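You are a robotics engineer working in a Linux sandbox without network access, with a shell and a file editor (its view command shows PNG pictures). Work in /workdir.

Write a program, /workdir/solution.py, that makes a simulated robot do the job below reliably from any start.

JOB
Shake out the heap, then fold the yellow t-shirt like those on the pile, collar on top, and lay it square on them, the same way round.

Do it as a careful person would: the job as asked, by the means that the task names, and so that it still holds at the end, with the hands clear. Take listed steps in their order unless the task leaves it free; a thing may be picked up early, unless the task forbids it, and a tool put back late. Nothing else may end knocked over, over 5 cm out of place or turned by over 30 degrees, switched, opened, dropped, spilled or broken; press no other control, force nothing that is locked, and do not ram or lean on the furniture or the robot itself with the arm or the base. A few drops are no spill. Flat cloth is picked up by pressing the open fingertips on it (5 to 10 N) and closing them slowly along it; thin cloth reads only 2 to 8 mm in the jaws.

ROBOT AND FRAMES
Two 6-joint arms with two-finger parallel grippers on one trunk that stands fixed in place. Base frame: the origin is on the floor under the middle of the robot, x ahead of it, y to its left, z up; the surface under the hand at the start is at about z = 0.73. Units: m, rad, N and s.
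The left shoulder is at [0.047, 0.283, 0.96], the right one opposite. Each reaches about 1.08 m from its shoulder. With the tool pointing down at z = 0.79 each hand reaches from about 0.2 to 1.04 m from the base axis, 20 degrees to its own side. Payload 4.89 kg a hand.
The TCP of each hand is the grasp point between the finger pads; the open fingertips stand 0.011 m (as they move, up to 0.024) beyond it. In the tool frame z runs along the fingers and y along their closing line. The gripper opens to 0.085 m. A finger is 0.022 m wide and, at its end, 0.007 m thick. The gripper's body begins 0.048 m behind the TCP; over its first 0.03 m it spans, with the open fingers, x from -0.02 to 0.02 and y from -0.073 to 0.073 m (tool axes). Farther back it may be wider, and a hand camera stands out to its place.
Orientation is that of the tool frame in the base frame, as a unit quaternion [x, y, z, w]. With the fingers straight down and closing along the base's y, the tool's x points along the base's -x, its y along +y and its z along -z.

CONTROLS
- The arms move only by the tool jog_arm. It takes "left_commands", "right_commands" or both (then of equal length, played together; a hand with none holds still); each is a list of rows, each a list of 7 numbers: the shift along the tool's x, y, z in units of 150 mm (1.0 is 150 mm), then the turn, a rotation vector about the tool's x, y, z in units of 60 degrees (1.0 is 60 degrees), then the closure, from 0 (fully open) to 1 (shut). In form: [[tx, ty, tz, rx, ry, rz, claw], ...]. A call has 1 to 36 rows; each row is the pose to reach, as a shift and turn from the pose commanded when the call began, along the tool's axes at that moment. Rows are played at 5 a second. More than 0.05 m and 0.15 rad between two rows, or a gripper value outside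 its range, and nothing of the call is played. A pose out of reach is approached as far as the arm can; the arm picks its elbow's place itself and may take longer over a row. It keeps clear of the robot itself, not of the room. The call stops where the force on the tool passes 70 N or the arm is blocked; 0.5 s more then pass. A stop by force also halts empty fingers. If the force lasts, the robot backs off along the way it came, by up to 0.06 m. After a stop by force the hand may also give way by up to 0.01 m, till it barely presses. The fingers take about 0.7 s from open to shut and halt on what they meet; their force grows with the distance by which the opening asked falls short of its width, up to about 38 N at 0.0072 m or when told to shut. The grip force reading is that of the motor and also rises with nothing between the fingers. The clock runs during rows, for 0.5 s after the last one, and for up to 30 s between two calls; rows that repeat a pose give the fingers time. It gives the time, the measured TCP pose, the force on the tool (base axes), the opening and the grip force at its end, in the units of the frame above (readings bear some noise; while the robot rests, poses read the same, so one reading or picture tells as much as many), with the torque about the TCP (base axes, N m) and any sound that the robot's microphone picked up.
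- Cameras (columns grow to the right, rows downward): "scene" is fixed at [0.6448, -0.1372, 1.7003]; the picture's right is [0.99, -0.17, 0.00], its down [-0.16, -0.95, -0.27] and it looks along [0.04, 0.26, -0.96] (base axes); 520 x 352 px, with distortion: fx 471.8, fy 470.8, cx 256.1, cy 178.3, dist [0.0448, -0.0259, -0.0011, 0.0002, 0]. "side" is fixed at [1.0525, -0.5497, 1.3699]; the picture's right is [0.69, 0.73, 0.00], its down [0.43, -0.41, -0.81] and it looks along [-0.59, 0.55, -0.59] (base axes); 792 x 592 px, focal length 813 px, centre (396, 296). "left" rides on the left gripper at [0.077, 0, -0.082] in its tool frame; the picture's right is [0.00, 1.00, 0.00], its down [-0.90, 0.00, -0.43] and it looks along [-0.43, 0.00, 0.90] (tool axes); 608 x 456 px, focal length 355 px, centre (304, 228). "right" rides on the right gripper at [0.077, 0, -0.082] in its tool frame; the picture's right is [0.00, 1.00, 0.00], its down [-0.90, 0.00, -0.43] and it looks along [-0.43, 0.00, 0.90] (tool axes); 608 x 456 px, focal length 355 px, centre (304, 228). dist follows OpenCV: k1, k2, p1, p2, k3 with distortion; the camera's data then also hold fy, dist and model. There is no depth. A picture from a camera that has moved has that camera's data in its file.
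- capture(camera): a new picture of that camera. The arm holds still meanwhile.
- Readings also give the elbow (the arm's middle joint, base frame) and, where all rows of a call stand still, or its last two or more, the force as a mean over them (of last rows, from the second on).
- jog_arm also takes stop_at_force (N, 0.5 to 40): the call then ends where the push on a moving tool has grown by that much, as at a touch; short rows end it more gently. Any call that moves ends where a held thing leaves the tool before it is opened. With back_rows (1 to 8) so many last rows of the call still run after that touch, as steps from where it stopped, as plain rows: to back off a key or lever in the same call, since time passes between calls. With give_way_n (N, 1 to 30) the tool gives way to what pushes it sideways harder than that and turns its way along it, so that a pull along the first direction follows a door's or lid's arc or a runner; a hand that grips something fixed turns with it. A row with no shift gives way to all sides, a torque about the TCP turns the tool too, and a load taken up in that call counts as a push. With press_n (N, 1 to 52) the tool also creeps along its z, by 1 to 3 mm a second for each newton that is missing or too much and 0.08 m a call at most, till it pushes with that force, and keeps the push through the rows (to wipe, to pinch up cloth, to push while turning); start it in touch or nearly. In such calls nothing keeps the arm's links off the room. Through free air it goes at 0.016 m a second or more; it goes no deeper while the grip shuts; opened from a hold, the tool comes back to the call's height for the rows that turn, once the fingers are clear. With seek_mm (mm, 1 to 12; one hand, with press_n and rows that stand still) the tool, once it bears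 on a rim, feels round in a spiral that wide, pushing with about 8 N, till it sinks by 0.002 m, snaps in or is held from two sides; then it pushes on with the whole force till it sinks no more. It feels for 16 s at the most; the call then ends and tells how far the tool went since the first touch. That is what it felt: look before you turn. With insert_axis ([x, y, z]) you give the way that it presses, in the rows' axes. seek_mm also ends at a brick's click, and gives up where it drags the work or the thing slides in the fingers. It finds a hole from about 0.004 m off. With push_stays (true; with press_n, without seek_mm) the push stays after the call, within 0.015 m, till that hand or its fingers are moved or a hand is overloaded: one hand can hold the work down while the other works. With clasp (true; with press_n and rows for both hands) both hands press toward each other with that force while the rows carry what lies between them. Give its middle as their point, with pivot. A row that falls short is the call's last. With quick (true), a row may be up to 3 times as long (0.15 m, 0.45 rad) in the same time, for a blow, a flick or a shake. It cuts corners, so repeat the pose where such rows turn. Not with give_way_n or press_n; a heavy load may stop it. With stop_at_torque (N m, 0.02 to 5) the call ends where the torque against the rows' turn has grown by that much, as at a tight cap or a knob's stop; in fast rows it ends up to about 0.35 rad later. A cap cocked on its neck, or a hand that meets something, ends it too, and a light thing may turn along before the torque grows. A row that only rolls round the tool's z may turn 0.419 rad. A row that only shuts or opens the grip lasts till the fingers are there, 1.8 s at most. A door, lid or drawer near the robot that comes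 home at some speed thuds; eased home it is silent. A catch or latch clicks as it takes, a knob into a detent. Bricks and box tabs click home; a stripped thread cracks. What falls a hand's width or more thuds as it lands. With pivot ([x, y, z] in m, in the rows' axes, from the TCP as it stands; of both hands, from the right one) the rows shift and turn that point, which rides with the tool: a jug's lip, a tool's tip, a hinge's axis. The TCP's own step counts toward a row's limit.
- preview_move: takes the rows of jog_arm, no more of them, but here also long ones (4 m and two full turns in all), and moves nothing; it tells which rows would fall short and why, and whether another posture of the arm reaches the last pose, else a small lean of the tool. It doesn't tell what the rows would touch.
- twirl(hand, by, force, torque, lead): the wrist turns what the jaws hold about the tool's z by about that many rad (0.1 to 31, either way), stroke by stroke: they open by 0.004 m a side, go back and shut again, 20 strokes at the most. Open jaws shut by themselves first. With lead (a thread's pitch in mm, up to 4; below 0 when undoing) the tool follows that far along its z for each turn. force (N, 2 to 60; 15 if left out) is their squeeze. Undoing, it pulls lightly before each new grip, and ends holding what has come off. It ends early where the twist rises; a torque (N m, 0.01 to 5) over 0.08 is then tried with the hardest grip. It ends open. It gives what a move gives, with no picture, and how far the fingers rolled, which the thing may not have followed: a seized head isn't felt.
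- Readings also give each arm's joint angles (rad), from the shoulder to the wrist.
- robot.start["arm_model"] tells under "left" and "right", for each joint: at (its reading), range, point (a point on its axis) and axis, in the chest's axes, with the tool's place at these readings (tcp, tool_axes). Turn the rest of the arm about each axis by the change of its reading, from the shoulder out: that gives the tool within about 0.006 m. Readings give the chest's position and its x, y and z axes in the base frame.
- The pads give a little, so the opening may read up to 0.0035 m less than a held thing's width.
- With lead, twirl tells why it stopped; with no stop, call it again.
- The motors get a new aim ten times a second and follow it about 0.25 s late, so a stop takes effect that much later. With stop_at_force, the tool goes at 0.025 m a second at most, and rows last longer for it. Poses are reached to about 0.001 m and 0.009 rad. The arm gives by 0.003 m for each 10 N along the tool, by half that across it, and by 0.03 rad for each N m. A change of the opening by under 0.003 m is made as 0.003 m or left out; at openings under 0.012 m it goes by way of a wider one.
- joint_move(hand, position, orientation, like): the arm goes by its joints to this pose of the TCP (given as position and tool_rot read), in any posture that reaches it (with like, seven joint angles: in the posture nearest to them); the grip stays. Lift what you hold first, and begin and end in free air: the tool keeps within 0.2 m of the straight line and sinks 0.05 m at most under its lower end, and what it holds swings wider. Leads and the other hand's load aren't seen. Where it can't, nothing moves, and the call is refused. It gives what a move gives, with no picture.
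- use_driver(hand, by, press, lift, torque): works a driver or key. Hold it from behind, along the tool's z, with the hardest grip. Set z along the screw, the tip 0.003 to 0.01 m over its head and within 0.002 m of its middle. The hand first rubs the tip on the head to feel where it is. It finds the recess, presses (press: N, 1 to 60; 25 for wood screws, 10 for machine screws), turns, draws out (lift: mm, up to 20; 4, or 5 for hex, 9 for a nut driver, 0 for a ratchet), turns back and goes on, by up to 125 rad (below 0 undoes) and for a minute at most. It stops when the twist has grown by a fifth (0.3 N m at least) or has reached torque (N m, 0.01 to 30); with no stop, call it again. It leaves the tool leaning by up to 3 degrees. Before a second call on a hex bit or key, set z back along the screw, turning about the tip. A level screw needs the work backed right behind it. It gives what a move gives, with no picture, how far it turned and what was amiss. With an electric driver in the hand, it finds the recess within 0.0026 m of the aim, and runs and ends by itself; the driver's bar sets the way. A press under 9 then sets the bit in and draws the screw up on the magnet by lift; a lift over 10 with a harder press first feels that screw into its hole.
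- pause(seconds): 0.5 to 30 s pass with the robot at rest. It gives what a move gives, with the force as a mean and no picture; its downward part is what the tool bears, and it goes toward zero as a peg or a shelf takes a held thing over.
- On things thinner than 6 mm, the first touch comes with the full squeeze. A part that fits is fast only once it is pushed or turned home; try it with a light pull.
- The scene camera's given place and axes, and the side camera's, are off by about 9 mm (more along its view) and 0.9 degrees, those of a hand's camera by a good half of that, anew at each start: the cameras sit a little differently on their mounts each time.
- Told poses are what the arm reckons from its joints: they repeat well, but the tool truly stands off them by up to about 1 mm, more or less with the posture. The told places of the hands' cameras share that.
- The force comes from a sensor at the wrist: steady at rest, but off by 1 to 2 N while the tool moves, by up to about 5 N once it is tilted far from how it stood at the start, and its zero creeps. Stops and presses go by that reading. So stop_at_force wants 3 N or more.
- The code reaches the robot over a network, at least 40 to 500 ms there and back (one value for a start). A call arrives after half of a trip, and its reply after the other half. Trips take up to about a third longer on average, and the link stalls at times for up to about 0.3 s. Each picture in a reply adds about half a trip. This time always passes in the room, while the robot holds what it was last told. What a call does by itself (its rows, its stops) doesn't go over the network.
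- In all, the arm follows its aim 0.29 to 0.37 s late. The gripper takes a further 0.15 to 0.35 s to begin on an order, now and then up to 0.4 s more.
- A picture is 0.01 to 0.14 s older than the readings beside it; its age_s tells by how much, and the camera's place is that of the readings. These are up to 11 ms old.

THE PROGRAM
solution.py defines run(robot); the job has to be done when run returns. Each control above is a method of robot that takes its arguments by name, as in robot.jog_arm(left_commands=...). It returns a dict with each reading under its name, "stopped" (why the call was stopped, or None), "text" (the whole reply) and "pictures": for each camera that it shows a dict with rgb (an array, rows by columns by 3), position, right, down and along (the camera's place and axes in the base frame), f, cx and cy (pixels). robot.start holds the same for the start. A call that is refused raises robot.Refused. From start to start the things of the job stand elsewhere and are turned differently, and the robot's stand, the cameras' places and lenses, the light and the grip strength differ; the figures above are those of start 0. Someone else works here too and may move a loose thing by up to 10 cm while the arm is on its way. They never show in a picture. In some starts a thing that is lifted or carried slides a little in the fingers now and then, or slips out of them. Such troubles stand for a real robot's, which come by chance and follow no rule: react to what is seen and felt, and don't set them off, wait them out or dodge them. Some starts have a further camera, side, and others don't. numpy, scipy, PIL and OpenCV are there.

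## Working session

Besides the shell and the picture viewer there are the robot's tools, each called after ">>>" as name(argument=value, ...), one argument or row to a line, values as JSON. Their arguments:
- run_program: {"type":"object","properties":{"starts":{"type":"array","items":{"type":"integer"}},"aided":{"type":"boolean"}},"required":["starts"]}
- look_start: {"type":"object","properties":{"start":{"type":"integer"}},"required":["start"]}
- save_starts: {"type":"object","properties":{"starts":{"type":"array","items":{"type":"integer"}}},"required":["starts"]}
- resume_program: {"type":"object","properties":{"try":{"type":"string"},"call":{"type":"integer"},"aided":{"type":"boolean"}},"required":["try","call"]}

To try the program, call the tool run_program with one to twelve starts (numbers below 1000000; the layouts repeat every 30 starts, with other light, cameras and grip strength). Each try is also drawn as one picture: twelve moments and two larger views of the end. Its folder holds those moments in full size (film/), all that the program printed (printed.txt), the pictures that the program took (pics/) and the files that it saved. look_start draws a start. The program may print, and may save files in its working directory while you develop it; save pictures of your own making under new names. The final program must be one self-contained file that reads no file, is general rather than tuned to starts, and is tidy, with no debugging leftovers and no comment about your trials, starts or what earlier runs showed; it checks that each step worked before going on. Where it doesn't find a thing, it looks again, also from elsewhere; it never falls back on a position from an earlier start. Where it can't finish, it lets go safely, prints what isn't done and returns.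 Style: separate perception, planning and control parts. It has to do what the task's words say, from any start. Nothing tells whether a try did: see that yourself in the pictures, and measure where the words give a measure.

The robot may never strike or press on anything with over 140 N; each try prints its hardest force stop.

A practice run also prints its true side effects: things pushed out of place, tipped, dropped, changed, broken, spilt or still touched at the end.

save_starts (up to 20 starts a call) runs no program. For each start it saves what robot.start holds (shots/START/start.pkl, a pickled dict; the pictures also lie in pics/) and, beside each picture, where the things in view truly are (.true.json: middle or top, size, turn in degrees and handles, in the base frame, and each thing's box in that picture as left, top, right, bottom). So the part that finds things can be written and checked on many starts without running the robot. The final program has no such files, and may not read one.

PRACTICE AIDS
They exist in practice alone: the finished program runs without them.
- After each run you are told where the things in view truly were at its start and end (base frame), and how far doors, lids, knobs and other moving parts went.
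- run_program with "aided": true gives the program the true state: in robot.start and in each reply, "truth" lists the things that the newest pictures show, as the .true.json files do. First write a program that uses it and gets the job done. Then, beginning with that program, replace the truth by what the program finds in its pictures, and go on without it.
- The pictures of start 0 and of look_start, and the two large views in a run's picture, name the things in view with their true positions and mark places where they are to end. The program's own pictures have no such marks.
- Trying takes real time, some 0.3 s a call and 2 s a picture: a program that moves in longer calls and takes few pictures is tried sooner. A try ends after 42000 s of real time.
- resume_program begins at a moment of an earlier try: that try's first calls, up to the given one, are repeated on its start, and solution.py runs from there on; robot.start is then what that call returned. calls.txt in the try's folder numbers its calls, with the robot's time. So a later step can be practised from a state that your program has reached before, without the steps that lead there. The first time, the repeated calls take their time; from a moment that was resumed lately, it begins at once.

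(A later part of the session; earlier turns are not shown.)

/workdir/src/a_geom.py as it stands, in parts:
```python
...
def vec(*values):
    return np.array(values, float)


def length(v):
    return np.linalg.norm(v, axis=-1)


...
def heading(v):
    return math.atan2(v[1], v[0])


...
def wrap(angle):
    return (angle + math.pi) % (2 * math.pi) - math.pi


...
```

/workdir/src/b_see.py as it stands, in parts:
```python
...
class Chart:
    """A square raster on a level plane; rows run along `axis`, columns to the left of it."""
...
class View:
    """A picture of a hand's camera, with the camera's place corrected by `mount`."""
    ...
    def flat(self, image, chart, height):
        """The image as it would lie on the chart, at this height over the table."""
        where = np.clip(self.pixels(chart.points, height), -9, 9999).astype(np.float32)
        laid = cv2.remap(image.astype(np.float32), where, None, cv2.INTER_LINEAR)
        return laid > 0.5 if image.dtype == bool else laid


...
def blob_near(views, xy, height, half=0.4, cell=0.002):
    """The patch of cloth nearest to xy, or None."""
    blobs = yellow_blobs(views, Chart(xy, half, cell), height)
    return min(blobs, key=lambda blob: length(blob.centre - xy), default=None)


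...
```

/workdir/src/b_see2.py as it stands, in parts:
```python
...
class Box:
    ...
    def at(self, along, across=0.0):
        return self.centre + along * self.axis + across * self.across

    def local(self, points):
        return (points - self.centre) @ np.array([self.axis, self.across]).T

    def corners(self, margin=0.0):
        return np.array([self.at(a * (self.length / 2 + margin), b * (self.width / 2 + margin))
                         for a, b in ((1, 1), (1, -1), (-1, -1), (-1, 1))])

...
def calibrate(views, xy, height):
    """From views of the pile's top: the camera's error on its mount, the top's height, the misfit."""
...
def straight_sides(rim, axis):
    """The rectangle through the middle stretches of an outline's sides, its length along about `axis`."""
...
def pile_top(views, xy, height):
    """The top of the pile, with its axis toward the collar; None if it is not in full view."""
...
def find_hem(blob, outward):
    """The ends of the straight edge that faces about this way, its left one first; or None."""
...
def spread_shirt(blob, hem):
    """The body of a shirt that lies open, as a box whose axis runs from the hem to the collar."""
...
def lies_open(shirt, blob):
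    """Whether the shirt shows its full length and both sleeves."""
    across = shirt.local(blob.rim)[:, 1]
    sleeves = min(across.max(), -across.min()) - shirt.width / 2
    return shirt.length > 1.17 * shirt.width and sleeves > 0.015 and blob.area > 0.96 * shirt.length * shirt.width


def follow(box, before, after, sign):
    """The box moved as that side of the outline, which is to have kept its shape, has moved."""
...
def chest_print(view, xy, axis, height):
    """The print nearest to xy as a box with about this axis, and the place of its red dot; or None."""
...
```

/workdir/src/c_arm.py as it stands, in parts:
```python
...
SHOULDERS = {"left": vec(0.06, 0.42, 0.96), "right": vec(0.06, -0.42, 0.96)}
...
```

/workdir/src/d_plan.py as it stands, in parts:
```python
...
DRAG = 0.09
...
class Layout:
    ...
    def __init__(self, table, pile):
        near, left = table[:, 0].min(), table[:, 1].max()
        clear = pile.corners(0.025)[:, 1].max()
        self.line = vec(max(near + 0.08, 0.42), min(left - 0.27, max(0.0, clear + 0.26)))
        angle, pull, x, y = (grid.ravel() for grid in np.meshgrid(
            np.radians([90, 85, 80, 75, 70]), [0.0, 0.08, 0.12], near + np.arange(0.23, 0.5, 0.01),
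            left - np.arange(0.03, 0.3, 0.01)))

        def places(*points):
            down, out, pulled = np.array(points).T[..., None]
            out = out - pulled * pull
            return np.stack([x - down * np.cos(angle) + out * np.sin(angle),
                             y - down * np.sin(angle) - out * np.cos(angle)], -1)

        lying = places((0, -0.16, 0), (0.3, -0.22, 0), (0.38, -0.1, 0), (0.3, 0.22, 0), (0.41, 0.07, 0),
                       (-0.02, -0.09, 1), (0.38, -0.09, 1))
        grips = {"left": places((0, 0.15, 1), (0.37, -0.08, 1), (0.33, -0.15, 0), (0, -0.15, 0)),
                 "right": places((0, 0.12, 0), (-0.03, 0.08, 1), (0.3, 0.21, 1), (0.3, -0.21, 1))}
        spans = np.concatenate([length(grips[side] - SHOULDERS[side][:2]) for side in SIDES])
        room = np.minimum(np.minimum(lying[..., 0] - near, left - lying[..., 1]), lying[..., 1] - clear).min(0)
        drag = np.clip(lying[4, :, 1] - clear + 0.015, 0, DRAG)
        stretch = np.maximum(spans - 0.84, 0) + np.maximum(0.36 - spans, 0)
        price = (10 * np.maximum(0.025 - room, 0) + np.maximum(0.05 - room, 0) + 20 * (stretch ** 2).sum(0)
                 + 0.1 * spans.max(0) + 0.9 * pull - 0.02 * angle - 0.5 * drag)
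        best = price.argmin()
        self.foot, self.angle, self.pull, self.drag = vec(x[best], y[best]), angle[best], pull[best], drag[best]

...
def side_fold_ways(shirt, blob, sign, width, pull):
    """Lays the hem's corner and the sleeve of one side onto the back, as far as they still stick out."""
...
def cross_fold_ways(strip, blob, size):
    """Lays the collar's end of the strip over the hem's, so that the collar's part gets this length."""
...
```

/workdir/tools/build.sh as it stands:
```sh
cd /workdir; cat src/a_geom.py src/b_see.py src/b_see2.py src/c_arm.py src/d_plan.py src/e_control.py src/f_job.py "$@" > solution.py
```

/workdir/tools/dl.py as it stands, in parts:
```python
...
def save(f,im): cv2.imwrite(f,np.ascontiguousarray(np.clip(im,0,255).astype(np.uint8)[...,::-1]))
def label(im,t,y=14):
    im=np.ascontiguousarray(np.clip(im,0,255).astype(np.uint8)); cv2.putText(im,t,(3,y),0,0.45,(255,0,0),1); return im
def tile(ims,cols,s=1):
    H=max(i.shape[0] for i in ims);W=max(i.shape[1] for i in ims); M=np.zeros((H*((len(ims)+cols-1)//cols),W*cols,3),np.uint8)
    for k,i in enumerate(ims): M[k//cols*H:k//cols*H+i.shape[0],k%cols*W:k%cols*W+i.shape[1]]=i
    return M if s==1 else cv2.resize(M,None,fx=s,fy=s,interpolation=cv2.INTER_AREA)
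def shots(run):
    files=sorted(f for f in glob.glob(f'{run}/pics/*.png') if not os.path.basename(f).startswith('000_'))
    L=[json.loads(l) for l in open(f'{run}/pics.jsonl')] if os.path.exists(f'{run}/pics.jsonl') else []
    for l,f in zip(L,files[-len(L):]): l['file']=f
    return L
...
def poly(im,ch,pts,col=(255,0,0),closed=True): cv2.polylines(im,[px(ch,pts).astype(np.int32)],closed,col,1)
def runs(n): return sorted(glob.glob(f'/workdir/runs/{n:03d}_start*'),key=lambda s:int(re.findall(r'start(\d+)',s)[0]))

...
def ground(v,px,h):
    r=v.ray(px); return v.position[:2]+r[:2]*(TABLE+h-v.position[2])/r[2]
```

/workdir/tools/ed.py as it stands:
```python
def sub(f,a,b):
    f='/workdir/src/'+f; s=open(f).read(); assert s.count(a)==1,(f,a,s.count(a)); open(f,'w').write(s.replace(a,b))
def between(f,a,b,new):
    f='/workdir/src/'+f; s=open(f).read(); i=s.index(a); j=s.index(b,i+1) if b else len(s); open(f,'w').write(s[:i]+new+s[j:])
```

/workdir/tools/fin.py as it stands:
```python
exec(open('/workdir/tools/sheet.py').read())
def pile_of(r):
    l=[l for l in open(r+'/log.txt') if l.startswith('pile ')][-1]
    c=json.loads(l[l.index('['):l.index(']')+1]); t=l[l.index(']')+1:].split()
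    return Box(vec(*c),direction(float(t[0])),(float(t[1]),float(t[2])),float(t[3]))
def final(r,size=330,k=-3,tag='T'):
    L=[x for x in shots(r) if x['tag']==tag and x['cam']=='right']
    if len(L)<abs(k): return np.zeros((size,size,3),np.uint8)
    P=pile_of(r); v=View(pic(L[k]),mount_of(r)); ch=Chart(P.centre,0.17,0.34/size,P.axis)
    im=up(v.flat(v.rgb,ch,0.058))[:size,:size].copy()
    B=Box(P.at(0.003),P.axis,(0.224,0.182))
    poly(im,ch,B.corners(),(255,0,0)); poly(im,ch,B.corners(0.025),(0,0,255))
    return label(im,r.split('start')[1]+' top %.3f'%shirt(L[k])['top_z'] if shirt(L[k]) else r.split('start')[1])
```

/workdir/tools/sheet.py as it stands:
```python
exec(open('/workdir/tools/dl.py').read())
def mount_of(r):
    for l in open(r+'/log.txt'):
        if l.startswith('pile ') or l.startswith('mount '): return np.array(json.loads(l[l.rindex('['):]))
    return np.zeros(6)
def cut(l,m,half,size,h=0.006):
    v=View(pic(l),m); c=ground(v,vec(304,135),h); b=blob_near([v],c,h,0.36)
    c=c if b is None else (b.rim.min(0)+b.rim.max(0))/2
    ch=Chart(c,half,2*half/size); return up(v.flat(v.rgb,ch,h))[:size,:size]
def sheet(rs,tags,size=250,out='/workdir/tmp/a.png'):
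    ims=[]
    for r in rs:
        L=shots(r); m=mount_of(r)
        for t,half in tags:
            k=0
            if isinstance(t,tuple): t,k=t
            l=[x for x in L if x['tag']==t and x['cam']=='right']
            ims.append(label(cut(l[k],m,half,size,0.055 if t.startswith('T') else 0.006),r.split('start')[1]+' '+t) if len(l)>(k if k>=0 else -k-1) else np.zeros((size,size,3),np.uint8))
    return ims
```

```bash
cd /workdir; python3 - <<'E'
exec(open('/workdir/tools/ed.py').read())
sub('d_plan.py','''        drag = np.clip(lying[4, :, 1] - clear + 0.015, 0, DRAG)
''','''        spare_reach = 1.02 - length(places((0.405, -0.15, 0))[0] - SHOULDERS["left"][:2])
        drag = np.clip(np.minimum(lying[4, :, 1] - clear + 0.015, 1.2 * spare_reach), 0, DRAG)
''')
E
cat > tmp/v.py <<'E'
exec(open('/workdir/tools/fin.py').read())
obs={0:0,1:-5,2:-23,4:-1,6:-10,9:4,11:-7,14:-8,16:-13,18:-12,19:0,23:-22}
ims=[]
for r in runs(13):
    s=int(r.split('start')[1]); L=[x for x in shots(r) if x['cam']=='right']; m=mount_of(r); P0=pile_of(r)
    cal=[View(pic(l)) for l in L[1:5]+L[:1]]; mm,h,w=calibrate(cal,P0.centre,0.04); P=pile_top(cal,P0.centre,h)
    def get(t,h,k=-1):
        v=View(pic([x for x in L if x['tag']==t][k]),m); return v,blob_near([v],ground(v,vec(304,160),h),h)
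    v,b2=get('S2',.004); S=spread_shirt(b2,find_hem(b2,vec(0.17,1))); op=lies_open(S,b2),chest_print(v,S.centre,S.axis,.004)
    v,b3=get('F1',.006); S1=follow(S,b2,b3,1); n1=len(side_fold_ways(S1,b3,-1,P.width,0))
    v4,b4=get('F2',.006); S2=follow(S1,b3,b4,-1); n2=len(side_fold_ways(S2,b4,1,P.width,0))
    T=straight_sides(b4.rim,S2.axis)
    ch=Chart(T.centre,0.23,0.0014); im=up(v4.flat(v4.rgb,ch,.006)); poly(im,ch,T.corners()); poly(im,ch,[S2.at(-.2),S2.at(.2)],(0,0,255))
    for w in cross_fold_ways(T,b4,P.length): dot(im,ch,w[0][:2],(255,0,255),3)
    ims.append(label(im,str(s)))
    v,b5=get('X',.012); K=straight_sides(b5.rim,-T.axis); c=chest_print(v,K.centre,K.axis,.025)
    v,_=get('T',.05,-3); e=chest_print(v,P.centre,P.axis,.07); pp=chest_print(cal[0],P.centre,P.axis,h)
    D=lambda a,b:round(math.degrees(wrap(heading(a.axis)-heading(b.axis))),1)
    print(s,'pile d',P0.local(P.centre).round(4),D(P,P0),'%.3f %.3f'%(P.length,P.width),'pp',P.local(pp[1]).round(3),D(pp[0],P),op,n1,n2,'| K %.3f %.3f'%(K.length,K.width),c and (K.local(c[1]).round(3).tolist(),D(c[0],K)),'| laid',obs[s],e and (D(e[0],P),P.local(e[1]).round(3).tolist()))
save('/workdir/tmp/a.png',tile(ims,4))
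E
python3 tmp/v.py
```

```text
0 pile d [-0.     -0.0001] 0.1 0.212 0.178 pp [-0.021  0.   ] 1.4 (np.True_, None) 0 0 | K 0.201 0.171 ([-0.022, -0.007], -2.8) | laid 0 (0.8, [-0.017, -0.002])
1 pile d [0.     0.0001] -0.0 0.215 0.178 pp [-0.021  0.   ] 1.1 (np.True_, None) 0 0 | K 0.218 0.191 ([-0.015, 0.001], -1.1) | laid -5 (-6.9, [-0.004, -0.009])
2 pile d [0.0001 0.    ] -0.1 0.214 0.176 pp [-0.02  -0.001] 2.2 (np.True_, None) 0 0 | K 0.214 0.172 ([-0.017, -0.011], -2.6) | laid -23 (-27.5, [-0.004, -0.038])
4 pile d [-0.0001  0.    ] 0.1 0.212 0.178 pp [-0.021  0.001] 1.1 (np.True_, None) 0 0 | K 0.207 0.186 ([-0.022, 0.001], -5.8) | laid -1 (-0.7, [-0.02, -0.006])
6 pile d [-0. -0.] 0.0 0.215 0.178 pp [-0.02  -0.001] 1.4 (np.True_, None) 0 0 | K 0.212 0.190 ([-0.017, 0.007], -2.4) | laid -10 (-11.3, [0.001, -0.004])
9 pile d [ 0.0001 -0.    ] 0.0 0.216 0.179 pp [-0.021  0.   ] 1.6 (np.True_, None) 0 0 | K 0.203 0.193 ([-0.019, 0.01], -1.2) | laid 4 (5.0, [-0.023, 0.014])
11 pile d [-0.0002  0.    ] -0.0 0.213 0.176 pp [-0.02  0.  ] 1.5 (np.True_, None) 0 0 | K 0.191 0.167 ([-0.004, -0.01], -4.3) | laid -7 (-11.4, [0.005, -0.009])
14 pile d [-0.0001 -0.0001] 0.0 0.215 0.177 pp [-0.02  0.  ] 1.0 (np.True_, None) 0 0 | K 0.188 0.212 None | laid -8 (-16.6, [-0.017, -0.004])
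16 pile d [-0.0003 -0.    ] 0.0 0.213 0.180 pp [-0.021  0.001] 0.5 (np.True_, None) 0 0 | K 0.199 0.179 ([-0.018, -0.008], -1.3) | laid -13 (-16.4, [-0.008, -0.032])
18 pile d [-0. -0.] -0.0 0.213 0.177 pp [-0.02  0.  ] 1.7 (np.True_, None) 0 0 | K 0.188 0.217 ([-0.021, -0.013], -41.4) | laid -12 (-12.8, [-0.003, -0.007])
19 pile d [ 0. -0.] -0.0 0.215 0.178 pp [-0.021  0.   ] 0.4 (np.True_, None) 0 0 | K 0.214 0.175 ([-0.017, 0.011], 0.5) | laid 0 (-5.9, [-0.013, 0.01])
23 pile d [ 0.0001 -0.0001] 0.0 0.213 0.176 pp [-0.021 -0.001] 1.7 (np.True_, None) 0 0 | K 0.200 0.173 ([-0.013, 0.004], -5.0) | laid -22 (-23.9, [0.004, -0.036])
```

View /workdir/tmp/a.png

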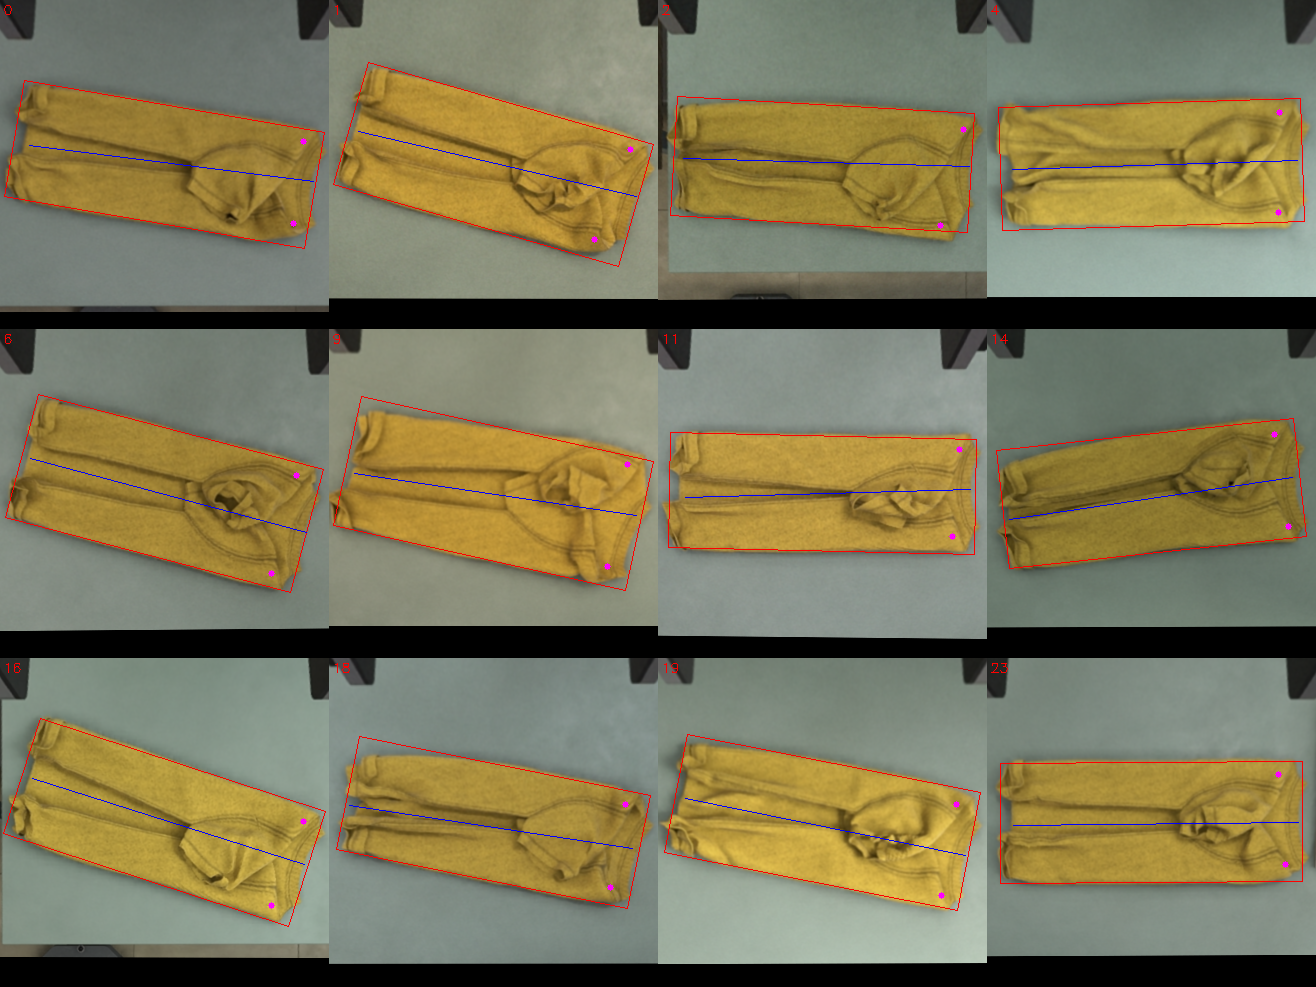

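```bash
cd /workdir && ls && ls src tools && wc -l src/*.py && cat tools/build.sh && cat src/z_vars.py
```

```text
dev
old
pics
runs
shots
solution.py
src
src013
start0
tmp
tools
src:
a_geom.py
b_see.py
b_see2.py
c_arm.py
d_plan.py
e_control.py
f_job.py
z_dev.py
z_vars.py

tools:
build.sh
cases.py
dl.py
ed.py
fake.py
fin.py
lib.py
mont.py
sheet.py
synth.py
  105 src/a_geom.py
  137 src/b_see.py
  235 src/b_see2.py
  187 src/c_arm.py
  223 src/d_plan.py
  134 src/e_control.py
  206 src/f_job.py
   68 src/z_dev.py
    5 src/z_vars.py
 1300 total
cd /workdir; cat src/a_geom.py src/b_see.py src/b_see2.py src/c_arm.py src/d_plan.py src/e_control.py src/f_job.py "$@" > solution.py
VARS = {
    2: dict(DRAG=0.09), 16: dict(DRAG=0.05, CROSS_SKEW=0.3), 23: dict(DRAG=0.09), 6: dict(DRAG=0.13, TOW_CLEARANCE=0.08),
    0: dict(DRAG=0.13, CROSS_SKEW=0.3, CORRECT_OVER=0.004), 8: dict(DRAG=0.09, CORRECT_OVER=0.004), 14: dict(DRAG=0.05), 18: dict(DRAG=0.09, TOW_CLEARANCE=0.08),
    7: dict(DRAG=0.09, CROSS_SKEW=0.3), 13: dict(DRAG=0.05, CORRECT_OVER=0.004), 26: dict(DRAG=0.13), 5: dict(DRAG=0.09, CROSS_SKEW=0.3),
}
```

```bash
cd /workdir && cat src/d_plan.py src/f_job.py
```

```text
# ---------------------------------------------------------------- planning: the cloth's ways

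HOVER = 0.075
SHIRT_LENGTH = 0.4
DRAG = 0.09
TONGUES = vec(0.15, 0.12, 0.19)
TOW_LEAN = 0.75
TOW_CLEARANCE = 0.06
CROSS_SKEW = 0.0


class Layout:
    """Where on the table the shirt is laid, so that it lies clear and both arms reach it.

    The shaken shirt is laid from `line` away from the robot. Then it is spread with the middle of
    its hem at `foot`, facing `angle`, after sliding there by `drag`. The first fold draws it by
    `pull` toward the robot."""

    def __init__(self, table, pile):
        near, left = table[:, 0].min(), table[:, 1].max()
        clear = pile.corners(0.025)[:, 1].max()
        self.line = vec(max(near + 0.08, 0.42), min(left - 0.27, max(0.0, clear + 0.26)))
        angle, pull, x, y = (grid.ravel() for grid in np.meshgrid(
            np.radians([90, 85, 80, 75, 70]), [0.0, 0.08, 0.12], near + np.arange(0.23, 0.5, 0.01),
            left - np.arange(0.03, 0.3, 0.01)))

        def places(*points):
            down, out, pulled = np.array(points).T[..., None]
            out = out - pulled * pull
            return np.stack([x - down * np.cos(angle) + out * np.sin(angle),
                             y - down * np.sin(angle) - out * np.cos(angle)], -1)

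        lying = places((0, -0.16, 0), (0.3, -0.22, 0), (0.38, -0.1, 0), (0.3, 0.22, 0), (0.41, 0.07, 0),
                       (-0.02, -0.09, 1), (0.38, -0.09, 1))
        grips = {"left": places((0, 0.15, 1), (0.37, -0.08, 1), (0.33, -0.15, 0), (0, -0.15, 0)),
                 "right": places((0, 0.12, 0), (-0.03, 0.08, 1), (0.3, 0.21, 1), (0.3, -0.21, 1))}
        spans = np.concatenate([length(grips[side] - SHOULDERS[side][:2]) for side in SIDES])
        room = np.minimum(np.minimum(lying[..., 0] - near, left - lying[..., 1]), lying[..., 1] - clear).min(0)
        spare_reach = 1.02 - length(places((0.405, -0.15, 0))[0] - SHOULDERS["left"][:2])
        drag = np.clip(np.minimum(lying[4, :, 1] - clear + 0.015, 1.2 * spare_reach), 0, DRAG)
        stretch = np.maximum(spans - 0.84, 0) + np.maximum(0.36 - spans, 0)
        price = (10 * np.maximum(0.025 - room, 0) + np.maximum(0.05 - room, 0) + 20 * (stretch ** 2).sum(0)
                 + 0.1 * spans.max(0) + 0.9 * pull - 0.02 * angle - 0.5 * drag)
        best = price.argmin()
        self.foot, self.angle, self.pull, self.drag = vec(x[best], y[best]), angle[best], pull[best], drag[best]

    def pull_needed(self, shirt):
        pull = self.pull + (shirt.at(-shirt.length / 2) - self.foot) @ shirt.across
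        return pull if self.pull and pull > 0.03 else 0.0


def raised(row, rise):
    return row + rise * np.eye(8)[H]


def pinch(xy, closing, gap, height=0.0, pitch=0.0, hover=HOVER):
    """Down onto the cloth with open fingers, which then shut along the direction `closing`."""
    down = pose(xy, height, heading(closing) - math.pi / 2, pitch, 0.0, gap)
    return [raised(down, rise) for rise in (hover, 0.022, 0.006, 0.0, 0.0)] + [down + np.eye(8)[SHUT]]


def release(last, back=0.03):
    """Opens the fingers and draws them off the cloth along their own line."""
    opened = last * (1 - np.eye(8)[SHUT])
    drawn = opened.copy()
    drawn[:YAW] -= back * frames(last)[1][:, 2]
    return [opened, drawn, raised(drawn, 0.06)]


def stroke_out(last, height):
    """Opens the fingers and strokes the edge that they held flat."""
    outward = direction(last[YAW] + math.pi / 2)
    stroke = [pose(last[:H] + far * outward, height, last[YAW], last[PITCH], 0.3 * last[ROLL], last[GAP])
              for far in (0.012, 0.05)]
    return [last * (1 - np.eye(8)[SHUT]), *stroke, raised(stroke[-1], 0.08)]


def taut(middle, angle, half, height, pitch, rolls=(0.0, 0.0)):
    """Two hands that face each other with the cloth between them, their fingers closing along `angle`."""
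    across = left_of(direction(angle))
    return [pose(middle + sign * half * across, height, angle - sign * math.pi / 2, pitch, sign * roll, 0.03, True)
            for sign, roll in zip((1, -1), rolls)]


def carried(grips, stages):
    """The two hands' ways from their pinches through these stages to the release."""
    return [[*grip, *poses, *release(poses[-1])] for grip, poses in zip(grips, zip(*stages))]


def shake_ways(ends, line):
    """Takes the heap by two ends, lifts and stretches it, and lays it with the held line at `line`."""
    grips = [pinch(tip + 0.022 * inward, left_of(inward), 0.042, -0.0005, 0.25, hover=0.17) for tip, inward in ends]
    middle, half = (ends[0][0] + ends[1][0]) / 2, 0.47 * SHIRT_LENGTH
    angle = heading(ends[0][0] - ends[1][0]) - math.pi / 2
    return carried(grips, [
        taut(middle, angle, 0.11, 0.05, 0.3), taut(middle, angle / 2, 0.15, 0.18, 0.45),
        taut(line + vec(0.3, 0), 0, half, 0.37, 0.7), taut(line + vec(0.33, 0), 0, half, 0.29, 0.7),
        taut(line + vec(0.03, 0), 0, half, 0.03, 0.6), taut(line, 0, half, 0.012, 0.6)])


def spread_ways(hem, layout):
    """Hangs the shirt up by its hem's corners and lays it down, sliding it so that the sleeves unroll."""
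    across = unit(hem[0] - hem[1])
    inward, half = left_of(across), length(hem[0] - hem[1]) / 2 - 0.011
    grips = [pinch(corner + 0.028 * inward - sign * 0.011 * across, -sign * inward, 0.04, -0.0005, 0.3)
             for corner, sign in zip(hem, (1, -1))]
    start, middle, ahead = heading(-inward), hem.mean(0), direction(layout.angle)
    angle, rolls, drop = start + wrap(layout.angle - start), vec(-0.8, 0.3), SHIRT_LENGTH - 0.02
    line = layout.foot - 0.025 * ahead
    landing = line - (drop + layout.drag) * ahead
    return carried(grips, [
        taut(middle + 0.04 * inward, start, half, 0.04, 0.3), taut(middle + 0.12 * inward, start, half, 0.2, 0.4),
        taut((middle + 0.25 * inward + landing) / 2, start + 0.35 * (angle - start), half, drop + 0.04, 0.4, rolls / 3),
        taut(landing + 0.01 * ahead, angle, half, drop + 0.05, 0.4, rolls), taut(landing, angle, half, drop, 0.4, rolls),
        taut(line - 0.04 * ahead, angle, half, 0.04, 0.4), taut(line, angle, half, 0.006, 0.3)])


def fold_way(grip, toward, depth, gap, press, land, arch, pitch, points, pull=0.0, skew=0.0):
    """Pinches the cloth at `grip`, draws it back by `pull`, and lays it over a crease `depth` further in."""
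    way = pinch(grip, direction(heading(toward) + skew), gap, press, pitch)
    yaw, start, flap = way[0][YAW], grip - pull * toward, depth - gap / 2
    if pull:
        way += [pose(xy, 0.012, yaw, pitch, 0, gap, True) for xy in (grip - 0.01 * toward, start)]
    for part in np.arange(1, points + 1) / points:
        angle = math.pi * part
        way.append(pose(start + toward * flap * (1 - math.cos(angle)), arch * flap * math.sin(angle) + land * part,
                        yaw - 2 * skew * part, pitch, -0.7 * part ** 1.5, 0.022, True))
    return way


def side_fold_ways(shirt, blob, sign, width, pull):
    """Lays the hem's corner and the sleeve of one side onto the back, as far as they still stick out."""
    rim, crease = shirt.local(blob.rim) * vec(1, sign), width / 2 - 0.007
    hem = np.append(rim[abs(rim[:, 1] - shirt.width / 2 + 0.025) < 0.015, 0], 0.0)
    corner = float(np.clip(np.percentile(hem, 3) + shirt.length / 2, -0.006, 0.02)) + 0.016 - shirt.length / 2
    upper = rim[rim[:, 0] > 0]
    reach = upper @ vec(0.15, 0.99)
    sleeve = upper[reach > reach.max() - 0.004, 0].mean() - 0.003
    ways = []
    for along, press, land, facing in ((corner, -0.001, 0.008, 1), (sleeve, 0.0, 0.012, -1)):
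        out = extent(shirt, blob, along, sign, 0.008) - 0.01
        if out > crease + 0.03:
            way = fold_way(shirt.at(along, sign * out), -sign * shirt.across, out - crease, 0.03, press, land, 0.65,
                           0.2 * facing * sign, 6, pull)
            ways.append(way + release(way[-1]))
    return ways


def cross_fold_ways(strip, blob, size):
    """Lays the collar's end of the strip over the hem's, so that the collar's part gets this length."""
    crease = np.percentile(strip.local(blob.rim)[:, 0], 98) - size - 0.022
    ways = []
    for sign in (1, -1):
        along, across = shoulder(strip, blob, sign, 0.018) - vec(0.025, 0)
        way = fold_way(strip.at(along, across), -strip.axis, along - crease, 0.035, 0.0, 0.012, 0.6, -0.3 * sign, 8,
                       skew=sign * CROSS_SKEW)
        ways.append(way + stroke_out(way[-1], 0.008))
    return ways


def distance_to_go(way):
    return np.append(np.cumsum(length(np.diff(way[:, :H], axis=0))[::-1])[::-1], 0.0)


class Tow:
    """Drawing the folded shirt by a corner of its crease, like a trailer, till it lies on the pile.

    The shirt turns as if on an axle some way behind the grip; as that tongue's length is known only
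    roughly, the track is chosen to serve for several."""

    def __init__(self, packet, pile, sign):
        self.packet, self.pile = packet, pile
        self.spot = vec(0.013 - packet.length / 2, sign * (packet.width / 2 - 0.013))
        self.grip = packet.at(*self.spot)
        self.trail = heading(packet.centre - self.grip)
        legs = int(np.clip(length(packet.centre - pile.centre) / 0.03, 3, 12))
        bounds = np.array([(0.005, 1.6)] + [(-0.7, 0.7)] * legs).T
        guess = vec(length(packet.centre - pile.centre) + 0.01, *np.zeros(legs))
        self.steering = least_squares(self.misfit, guess, bounds=bounds, max_nfev=40, ftol=1e-4).x
        end = self.track(self.steering)[-1]
        self.outcome = packet.placed(self.spot, end[:2], heading(packet.axis) + end[2] - self.trail)

    def track(self, steering):
        """For a length and the angles of pull: the grip's places, each with the trail for each tongue."""
        step = steering[0] / len(steering[1:])
        rows = [vec(*self.grip, *np.full(len(TONGUES), self.trail))]
        for angle in steering[1:]:
            back = rows[-1][2] + angle
            trails = back + 2 * np.arctan(np.tan((rows[-1][2:] - back) / 2) * np.exp(-step / TONGUES))
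            rows.append(vec(*(rows[-1][:2] - step * direction(back)), *trails))
        return np.array(rows)

    def poses(self, track):
        """The hand leans ahead of the corner, its camera over the shirt, and sideways for more reach."""
        pile, places, trails = self.pile, track[:, :2], track[:, 2]
        from_pile = np.minimum.accumulate(pile.distance(places))
        heights = np.interp(from_pile, (0.03, 0.15), (pile.height + TOW_CLEARANCE, 0.03))
        heights = np.minimum(heights, pile.height + 0.017 + 0.6 * distance_to_go(track))
        out = places - SHOULDERS["right"][:2]
        rolls = np.interp(length(out), (0.7, 0.9), (0, 0.8)) * np.sin(trails - np.arctan2(out[:, 1], out[:, 0]))
        return np.array([pose(xy, height, trail - math.pi, -TOW_LEAN, roll, 0.035, True)
                         for xy, height, trail, roll in zip(places, heights, trails, rolls)])

    def misfit(self, steering):
        track = self.track(steering)
        place, trails = track[-1, :2], track[-1, 2:]
        centres = place + length(self.spot) * np.stack([np.cos(trails), np.sin(trails)], -1)
        turns = wrap(trails - self.trail + heading(self.packet.axis) - heading(self.pile.axis))
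        errors = [(centres - self.pile.centre).ravel() / 0.005, turns / 0.05,
                  0.8 * steering[1:], 1.5 * np.diff(steering[1:]), steering[:1] / 0.4]
        if self.pile.distance(self.grip) > 0:
            errors.append(np.maximum(0.015 - skeleton("right", self.poses(track))[2][1:], 0) / 0.003)
        return np.concatenate(errors)

    def way(self):
        return subdivide({"right": self.poses(self.track(self.steering))}, 0.03, 0.2)["right"]

    def first_way(self, floor):
        """The way with the pinch before it, from which the hand comes to its lean by degrees."""
        way = self.way()
        way[:, PITCH:GAP] *= np.minimum(1, (distance_to_go(way)[0] - distance_to_go(way)) / 0.08)[:, None]
        return [*pinch(self.grip, -left_of(direction(self.trail)), 0.06, floor + 0.002), *way[1:]]


# ---------------------------------------------------------------- control: the job

TRIES = 4
CORRECT_OVER = 0.016


class Job:
    """The steps of the job; each looks, acts and looks again till its part is done."""

    def __init__(self, robot):
        self.hands = Hands(robot)
        self.eye = Eye(self.hands)
        self.deeper = 0.0
        self.pile = self.pile_print = self.layout = None
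        self.place = self.shirt = self.blob = None

    def attempt(self, action, *arguments):
        """Tells whether the action went through; if not, the hands are left open and clear."""
        try:
            action(*arguments)
            return True
        except Mishap as mishap:
            print(f"Looking again, as {mishap}.")
            self.hands.let_go()
            return False

    def look(self, xy, size, **options):
        view, self.blob = self.eye.shirt(xy, size, self.pile, **options)
        return view

    def grasp(self, ways, sides=SIDES, on_pile=False):
        """Follows the ways till the fingers hold the cloth; gives the rest of them."""
        hands = self.hands
        plan = plan_hands(ways, hands.now, sides, either_way=len(sides) == 2 or on_pile)
        hands.travel({side: way[0] for side, way in plan.items()})
        if "right" in plan and not on_pile and outline_shift(self.eye.view(), self.blob, plan["right"][0, :H]) > 0.015:
            raise Mishap("the shirt has been moved")
        shut = int(next(iter(plan.values()))[:, SHUT].argmax())
        if on_pile:
            opened, closed = raised(plan["right"][shut - 1:shut + 1], 0.02)
            hands.carry({"right": [opened]})
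            hands.carry({"right": [opened] * 8 + [closed]}, press_n=7)
        else:
            hands.carry({side: raised(way[1:shut + 1], -self.deeper) for side, way in plan.items()}, 0.044)
        if not all(map(hands.holds, plan)):
            self.deeper = min(self.deeper + 0.0015, 0.006)
        hands.check_grip(plan)
        return {side: way[shut + 1:] for side, way in plan.items()}

    def move_cloth(self, ways, step=0.035):
        self.hands.carry(self.grasp(ways), step)

    def survey(self):
        self.pile, self.pile_print = self.eye.pile()
        self.place = self.eye.find_shirt(self.pile)
        self.layout = Layout(table_top(self.eye.overviews, self.pile), self.pile)

    def shake(self, size):
        """Lifts the heap by its two ends, shakes it and lays it down stretched."""
        hands, xy = self.hands, self.place
        views = [self.eye.view_from(plan_look(xy, size / 0.76, (0.4,), -0.15, 0.25, aside), xy[1]) for aside in (0.2, -0.1)]
        self.blob = blob_near(views, xy, 0.004)
        if self.blob is None or not self.blob.whole:
            raise Mishap("the heap is not where it was")
        rest = self.grasp(shake_ways(sorted(farthest_ends(self.blob), key=lambda end: -end[0][1]), self.layout.line))
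        top = int(rest["right"][:, H].argmax())
        hands.carry({side: way[:top + 1] for side, way in rest.items()}, 0.044)
        hands.carry({side: [raised(way[top], rise) for rise in (-0.06, 0.03, -0.06, 0.03, 0, 0)]
                     for side, way in rest.items()}, 0.14, quick=True)
        hands.check_grip(SIDES)
        hands.carry({side: way[top + 1:] for side, way in rest.items()}, 0.04)

    def shake_out(self):
        """Shakes the heap till its hem shows, then spreads the shirt by the hem till it lies open."""
        layout, size, hem, hem_side, spread = self.layout, 0.32, None, None, False
        for _ in range(2 * TRIES):
            if hem is None:
                spread = False
                if self.attempt(self.shake, size):
                    self.place, hem_side = layout.line + vec(0.14, 0), vec(1, 0)
            elif self.attempt(self.move_cloth, spread_ways(hem, layout), 0.04):
                self.place, hem_side, spread = layout.foot - 0.2 * direction(layout.angle), direction(layout.angle), True
            view = self.look(self.place, 0.5 if spread else 0.42)
            self.place, size = self.blob.centre, self.blob.length + 0.08
            hem = None if hem_side is None else find_hem(self.blob, hem_side)
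            if spread and hem is not None:
                self.shirt = spread_shirt(self.blob, hem)
                if lies_open(self.shirt, self.blob):
                    if chest_print(view, self.shirt.centre, self.shirt.axis, 0.004):
                        raise Trouble("the shirt lies face up")
                    return
        raise Trouble("the shirt does not come to lie open")

    def fold_side(self, sign):
        for tries_left in range(TRIES, -1, -1):
            pull = self.layout.pull_needed(self.shirt) if sign < 0 else 0.0
            ways = side_fold_ways(self.shirt, self.blob, sign, self.pile.width, pull)
            if not ways:
                return
            if tries_left:
                before = self.blob
                self.attempt(self.move_cloth, ways)
                self.look(self.shirt.at(0, (0.05 if sign < 0 else 0.0) - pull), 0.42 if sign < 0 else 0.36, height=0.006)
                self.shirt = follow(self.shirt, before, self.blob, -sign)
        raise Trouble("a side does not stay folded")

    def fold(self):
        """Lays both sides onto the back, and then the collar's end over the hem's."""
        self.fold_side(-1)
        self.fold_side(1)
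        for _ in range(TRIES):
            strip = straight_sides(self.blob.rim, self.shirt.axis)
            self.attempt(self.move_cloth, cross_fold_ways(strip, self.blob, self.pile.length), 0.04)
            self.look(strip.at(-0.13), 0.33, height=0.012)
            self.shirt = self.shirt.placed((0, 0), self.blob.centre, heading(strip.axis))
            if self.blob.length < (strip.length + self.pile.length) / 2:
                return
        raise Trouble("the collar's end does not stay folded")

    def confirm_pile(self):
        pile = self.pile
        seen = chest_print(self.eye.above(pile.centre, 0.33), pile.centre, pile.axis, pile.height)
        if not seen or not self.pile_print or abs(seen[0].corners() - self.pile_print[0].corners()).max() > 0.006:
            self.pile, self.pile_print = self.eye.pile()

    def tow(self, tow, dot):
        """Draws the shirt onto the pile, steering by where the print's dot trails behind the hand."""
        hands, sign, to_dot = self.hands, np.sign(tow.spot[1]), dot - tow.spot
        on_pile = self.pile.distance(tow.grip) < 0
        way = self.grasp([tow.first_way(self.pile.height * on_pile)], ("right",), on_pile)["right"]
        for to_go in () if on_pile else (0.31, 0.2, 0.1):
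            ahead = distance_to_go(way) > to_go
            if ahead.sum() < 3:
                continue
            hands.carry({"right": way[ahead]})
            hands.check_grip(["right"])
            way, grip = way[~ahead], hands.now["right"]
            expected = grip[YAW] + math.pi + heading(to_dot) - heading(-tow.spot)
            bearing = dot_bearing(self.eye.view(), grip[:YAW] + vec(0, 0, TABLE), length(to_dot), expected)
            if bearing is not None:
                tow = Tow(tow.packet.placed(tow.spot, grip[:H], bearing - heading(to_dot)), self.pile, sign)
                way = plan_hands([tow.way()], hands.now, ("right",), either_way=False)["right"][1:]
        hands.carry({"right": [*way, *release(way[-1], 0.045)]})

    def measure_packet(self, xy, axis):
        """The folded shirt on the table, and the place of the print's dot in its frame."""
        view = self.look(xy, 0.33, height=0.012)
        packet = straight_sides(self.blob.rim, axis)
        seen = chest_print(view, packet.centre, packet.axis, 0.025)
        if not seen:
            raise Trouble("the folded shirt does not show its front")
        return packet, packet.local(seen[1])

    def find_packet(self, packet, dot):
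        """Where the folded shirt lies now, told by its print."""
        for xy in (self.pile.centre, self.hands.now["right"][:H], packet.centre):
            view = self.eye.above(xy, 0.36)
            seen = chest_print(view, xy, self.pile.axis, self.pile.height + 0.028)
            if seen:
                return packet.placed(dot, seen[1], heading(seen[0].axis))
        raise Trouble("the folded shirt is not to be seen")

    def stack(self):
        """Tows the folded shirt onto the pile, and draws it straight there if need be."""
        self.confirm_pile()
        xy, axis = self.shirt.centre, -self.shirt.axis
        for _ in range(TRIES):
            packet, dot = self.measure_packet(xy, axis)
            if self.attempt(self.tow, Tow(packet, self.pile, -1), dot):
                break
            hand = self.hands.now["right"]
            if self.pile.distance(hand[:H]) < 0.02:
                break
            axis = direction(hand[YAW] + math.pi - math.atan2(packet.width, packet.length))
            xy = hand[:H] - 0.11 * direction(hand[YAW])
        else:
            raise Trouble("the folded shirt does not stay in the hand")
        for tries_left in range(TRIES - 1, -1, -1):
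            packet = self.find_packet(packet, dot)
            error = off_square(packet, self.pile)
            if error < CORRECT_OVER or not tries_left:
                break
            tows = [tow for tow in (Tow(packet, self.pile, sign) for sign in (1, -1))
                    if self.pile.distance(tow.grip) < -0.005 and off_square(tow.outcome, self.pile) < error - 0.005]
            if not tows:
                break
            self.attempt(self.tow, min(tows, key=lambda tow: off_square(tow.outcome, self.pile)), dot)
        if error > 0.025:
            raise Trouble(f"a corner lies {error:.3f} m off the pile's")


def run(robot):
    job = Job(robot)
    steps = ((job.survey, "finding the pile and the heap"), (job.shake_out, "shaking out the heap"),
             (job.fold, "folding the shirt"), (job.stack, "laying it square on the pile"))
    for done, (step, _) in enumerate(steps):
        try:
            step()
        except (Trouble, robot.Refused) as trouble:
            print(f"Not done: {', '.join(name for _, name in steps[done:])}; {trouble}.")
            with contextlib.suppress(robot.Refused):
                job.hands.let_go()
            return
    print("The shirt lies folded on the pile.")
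```

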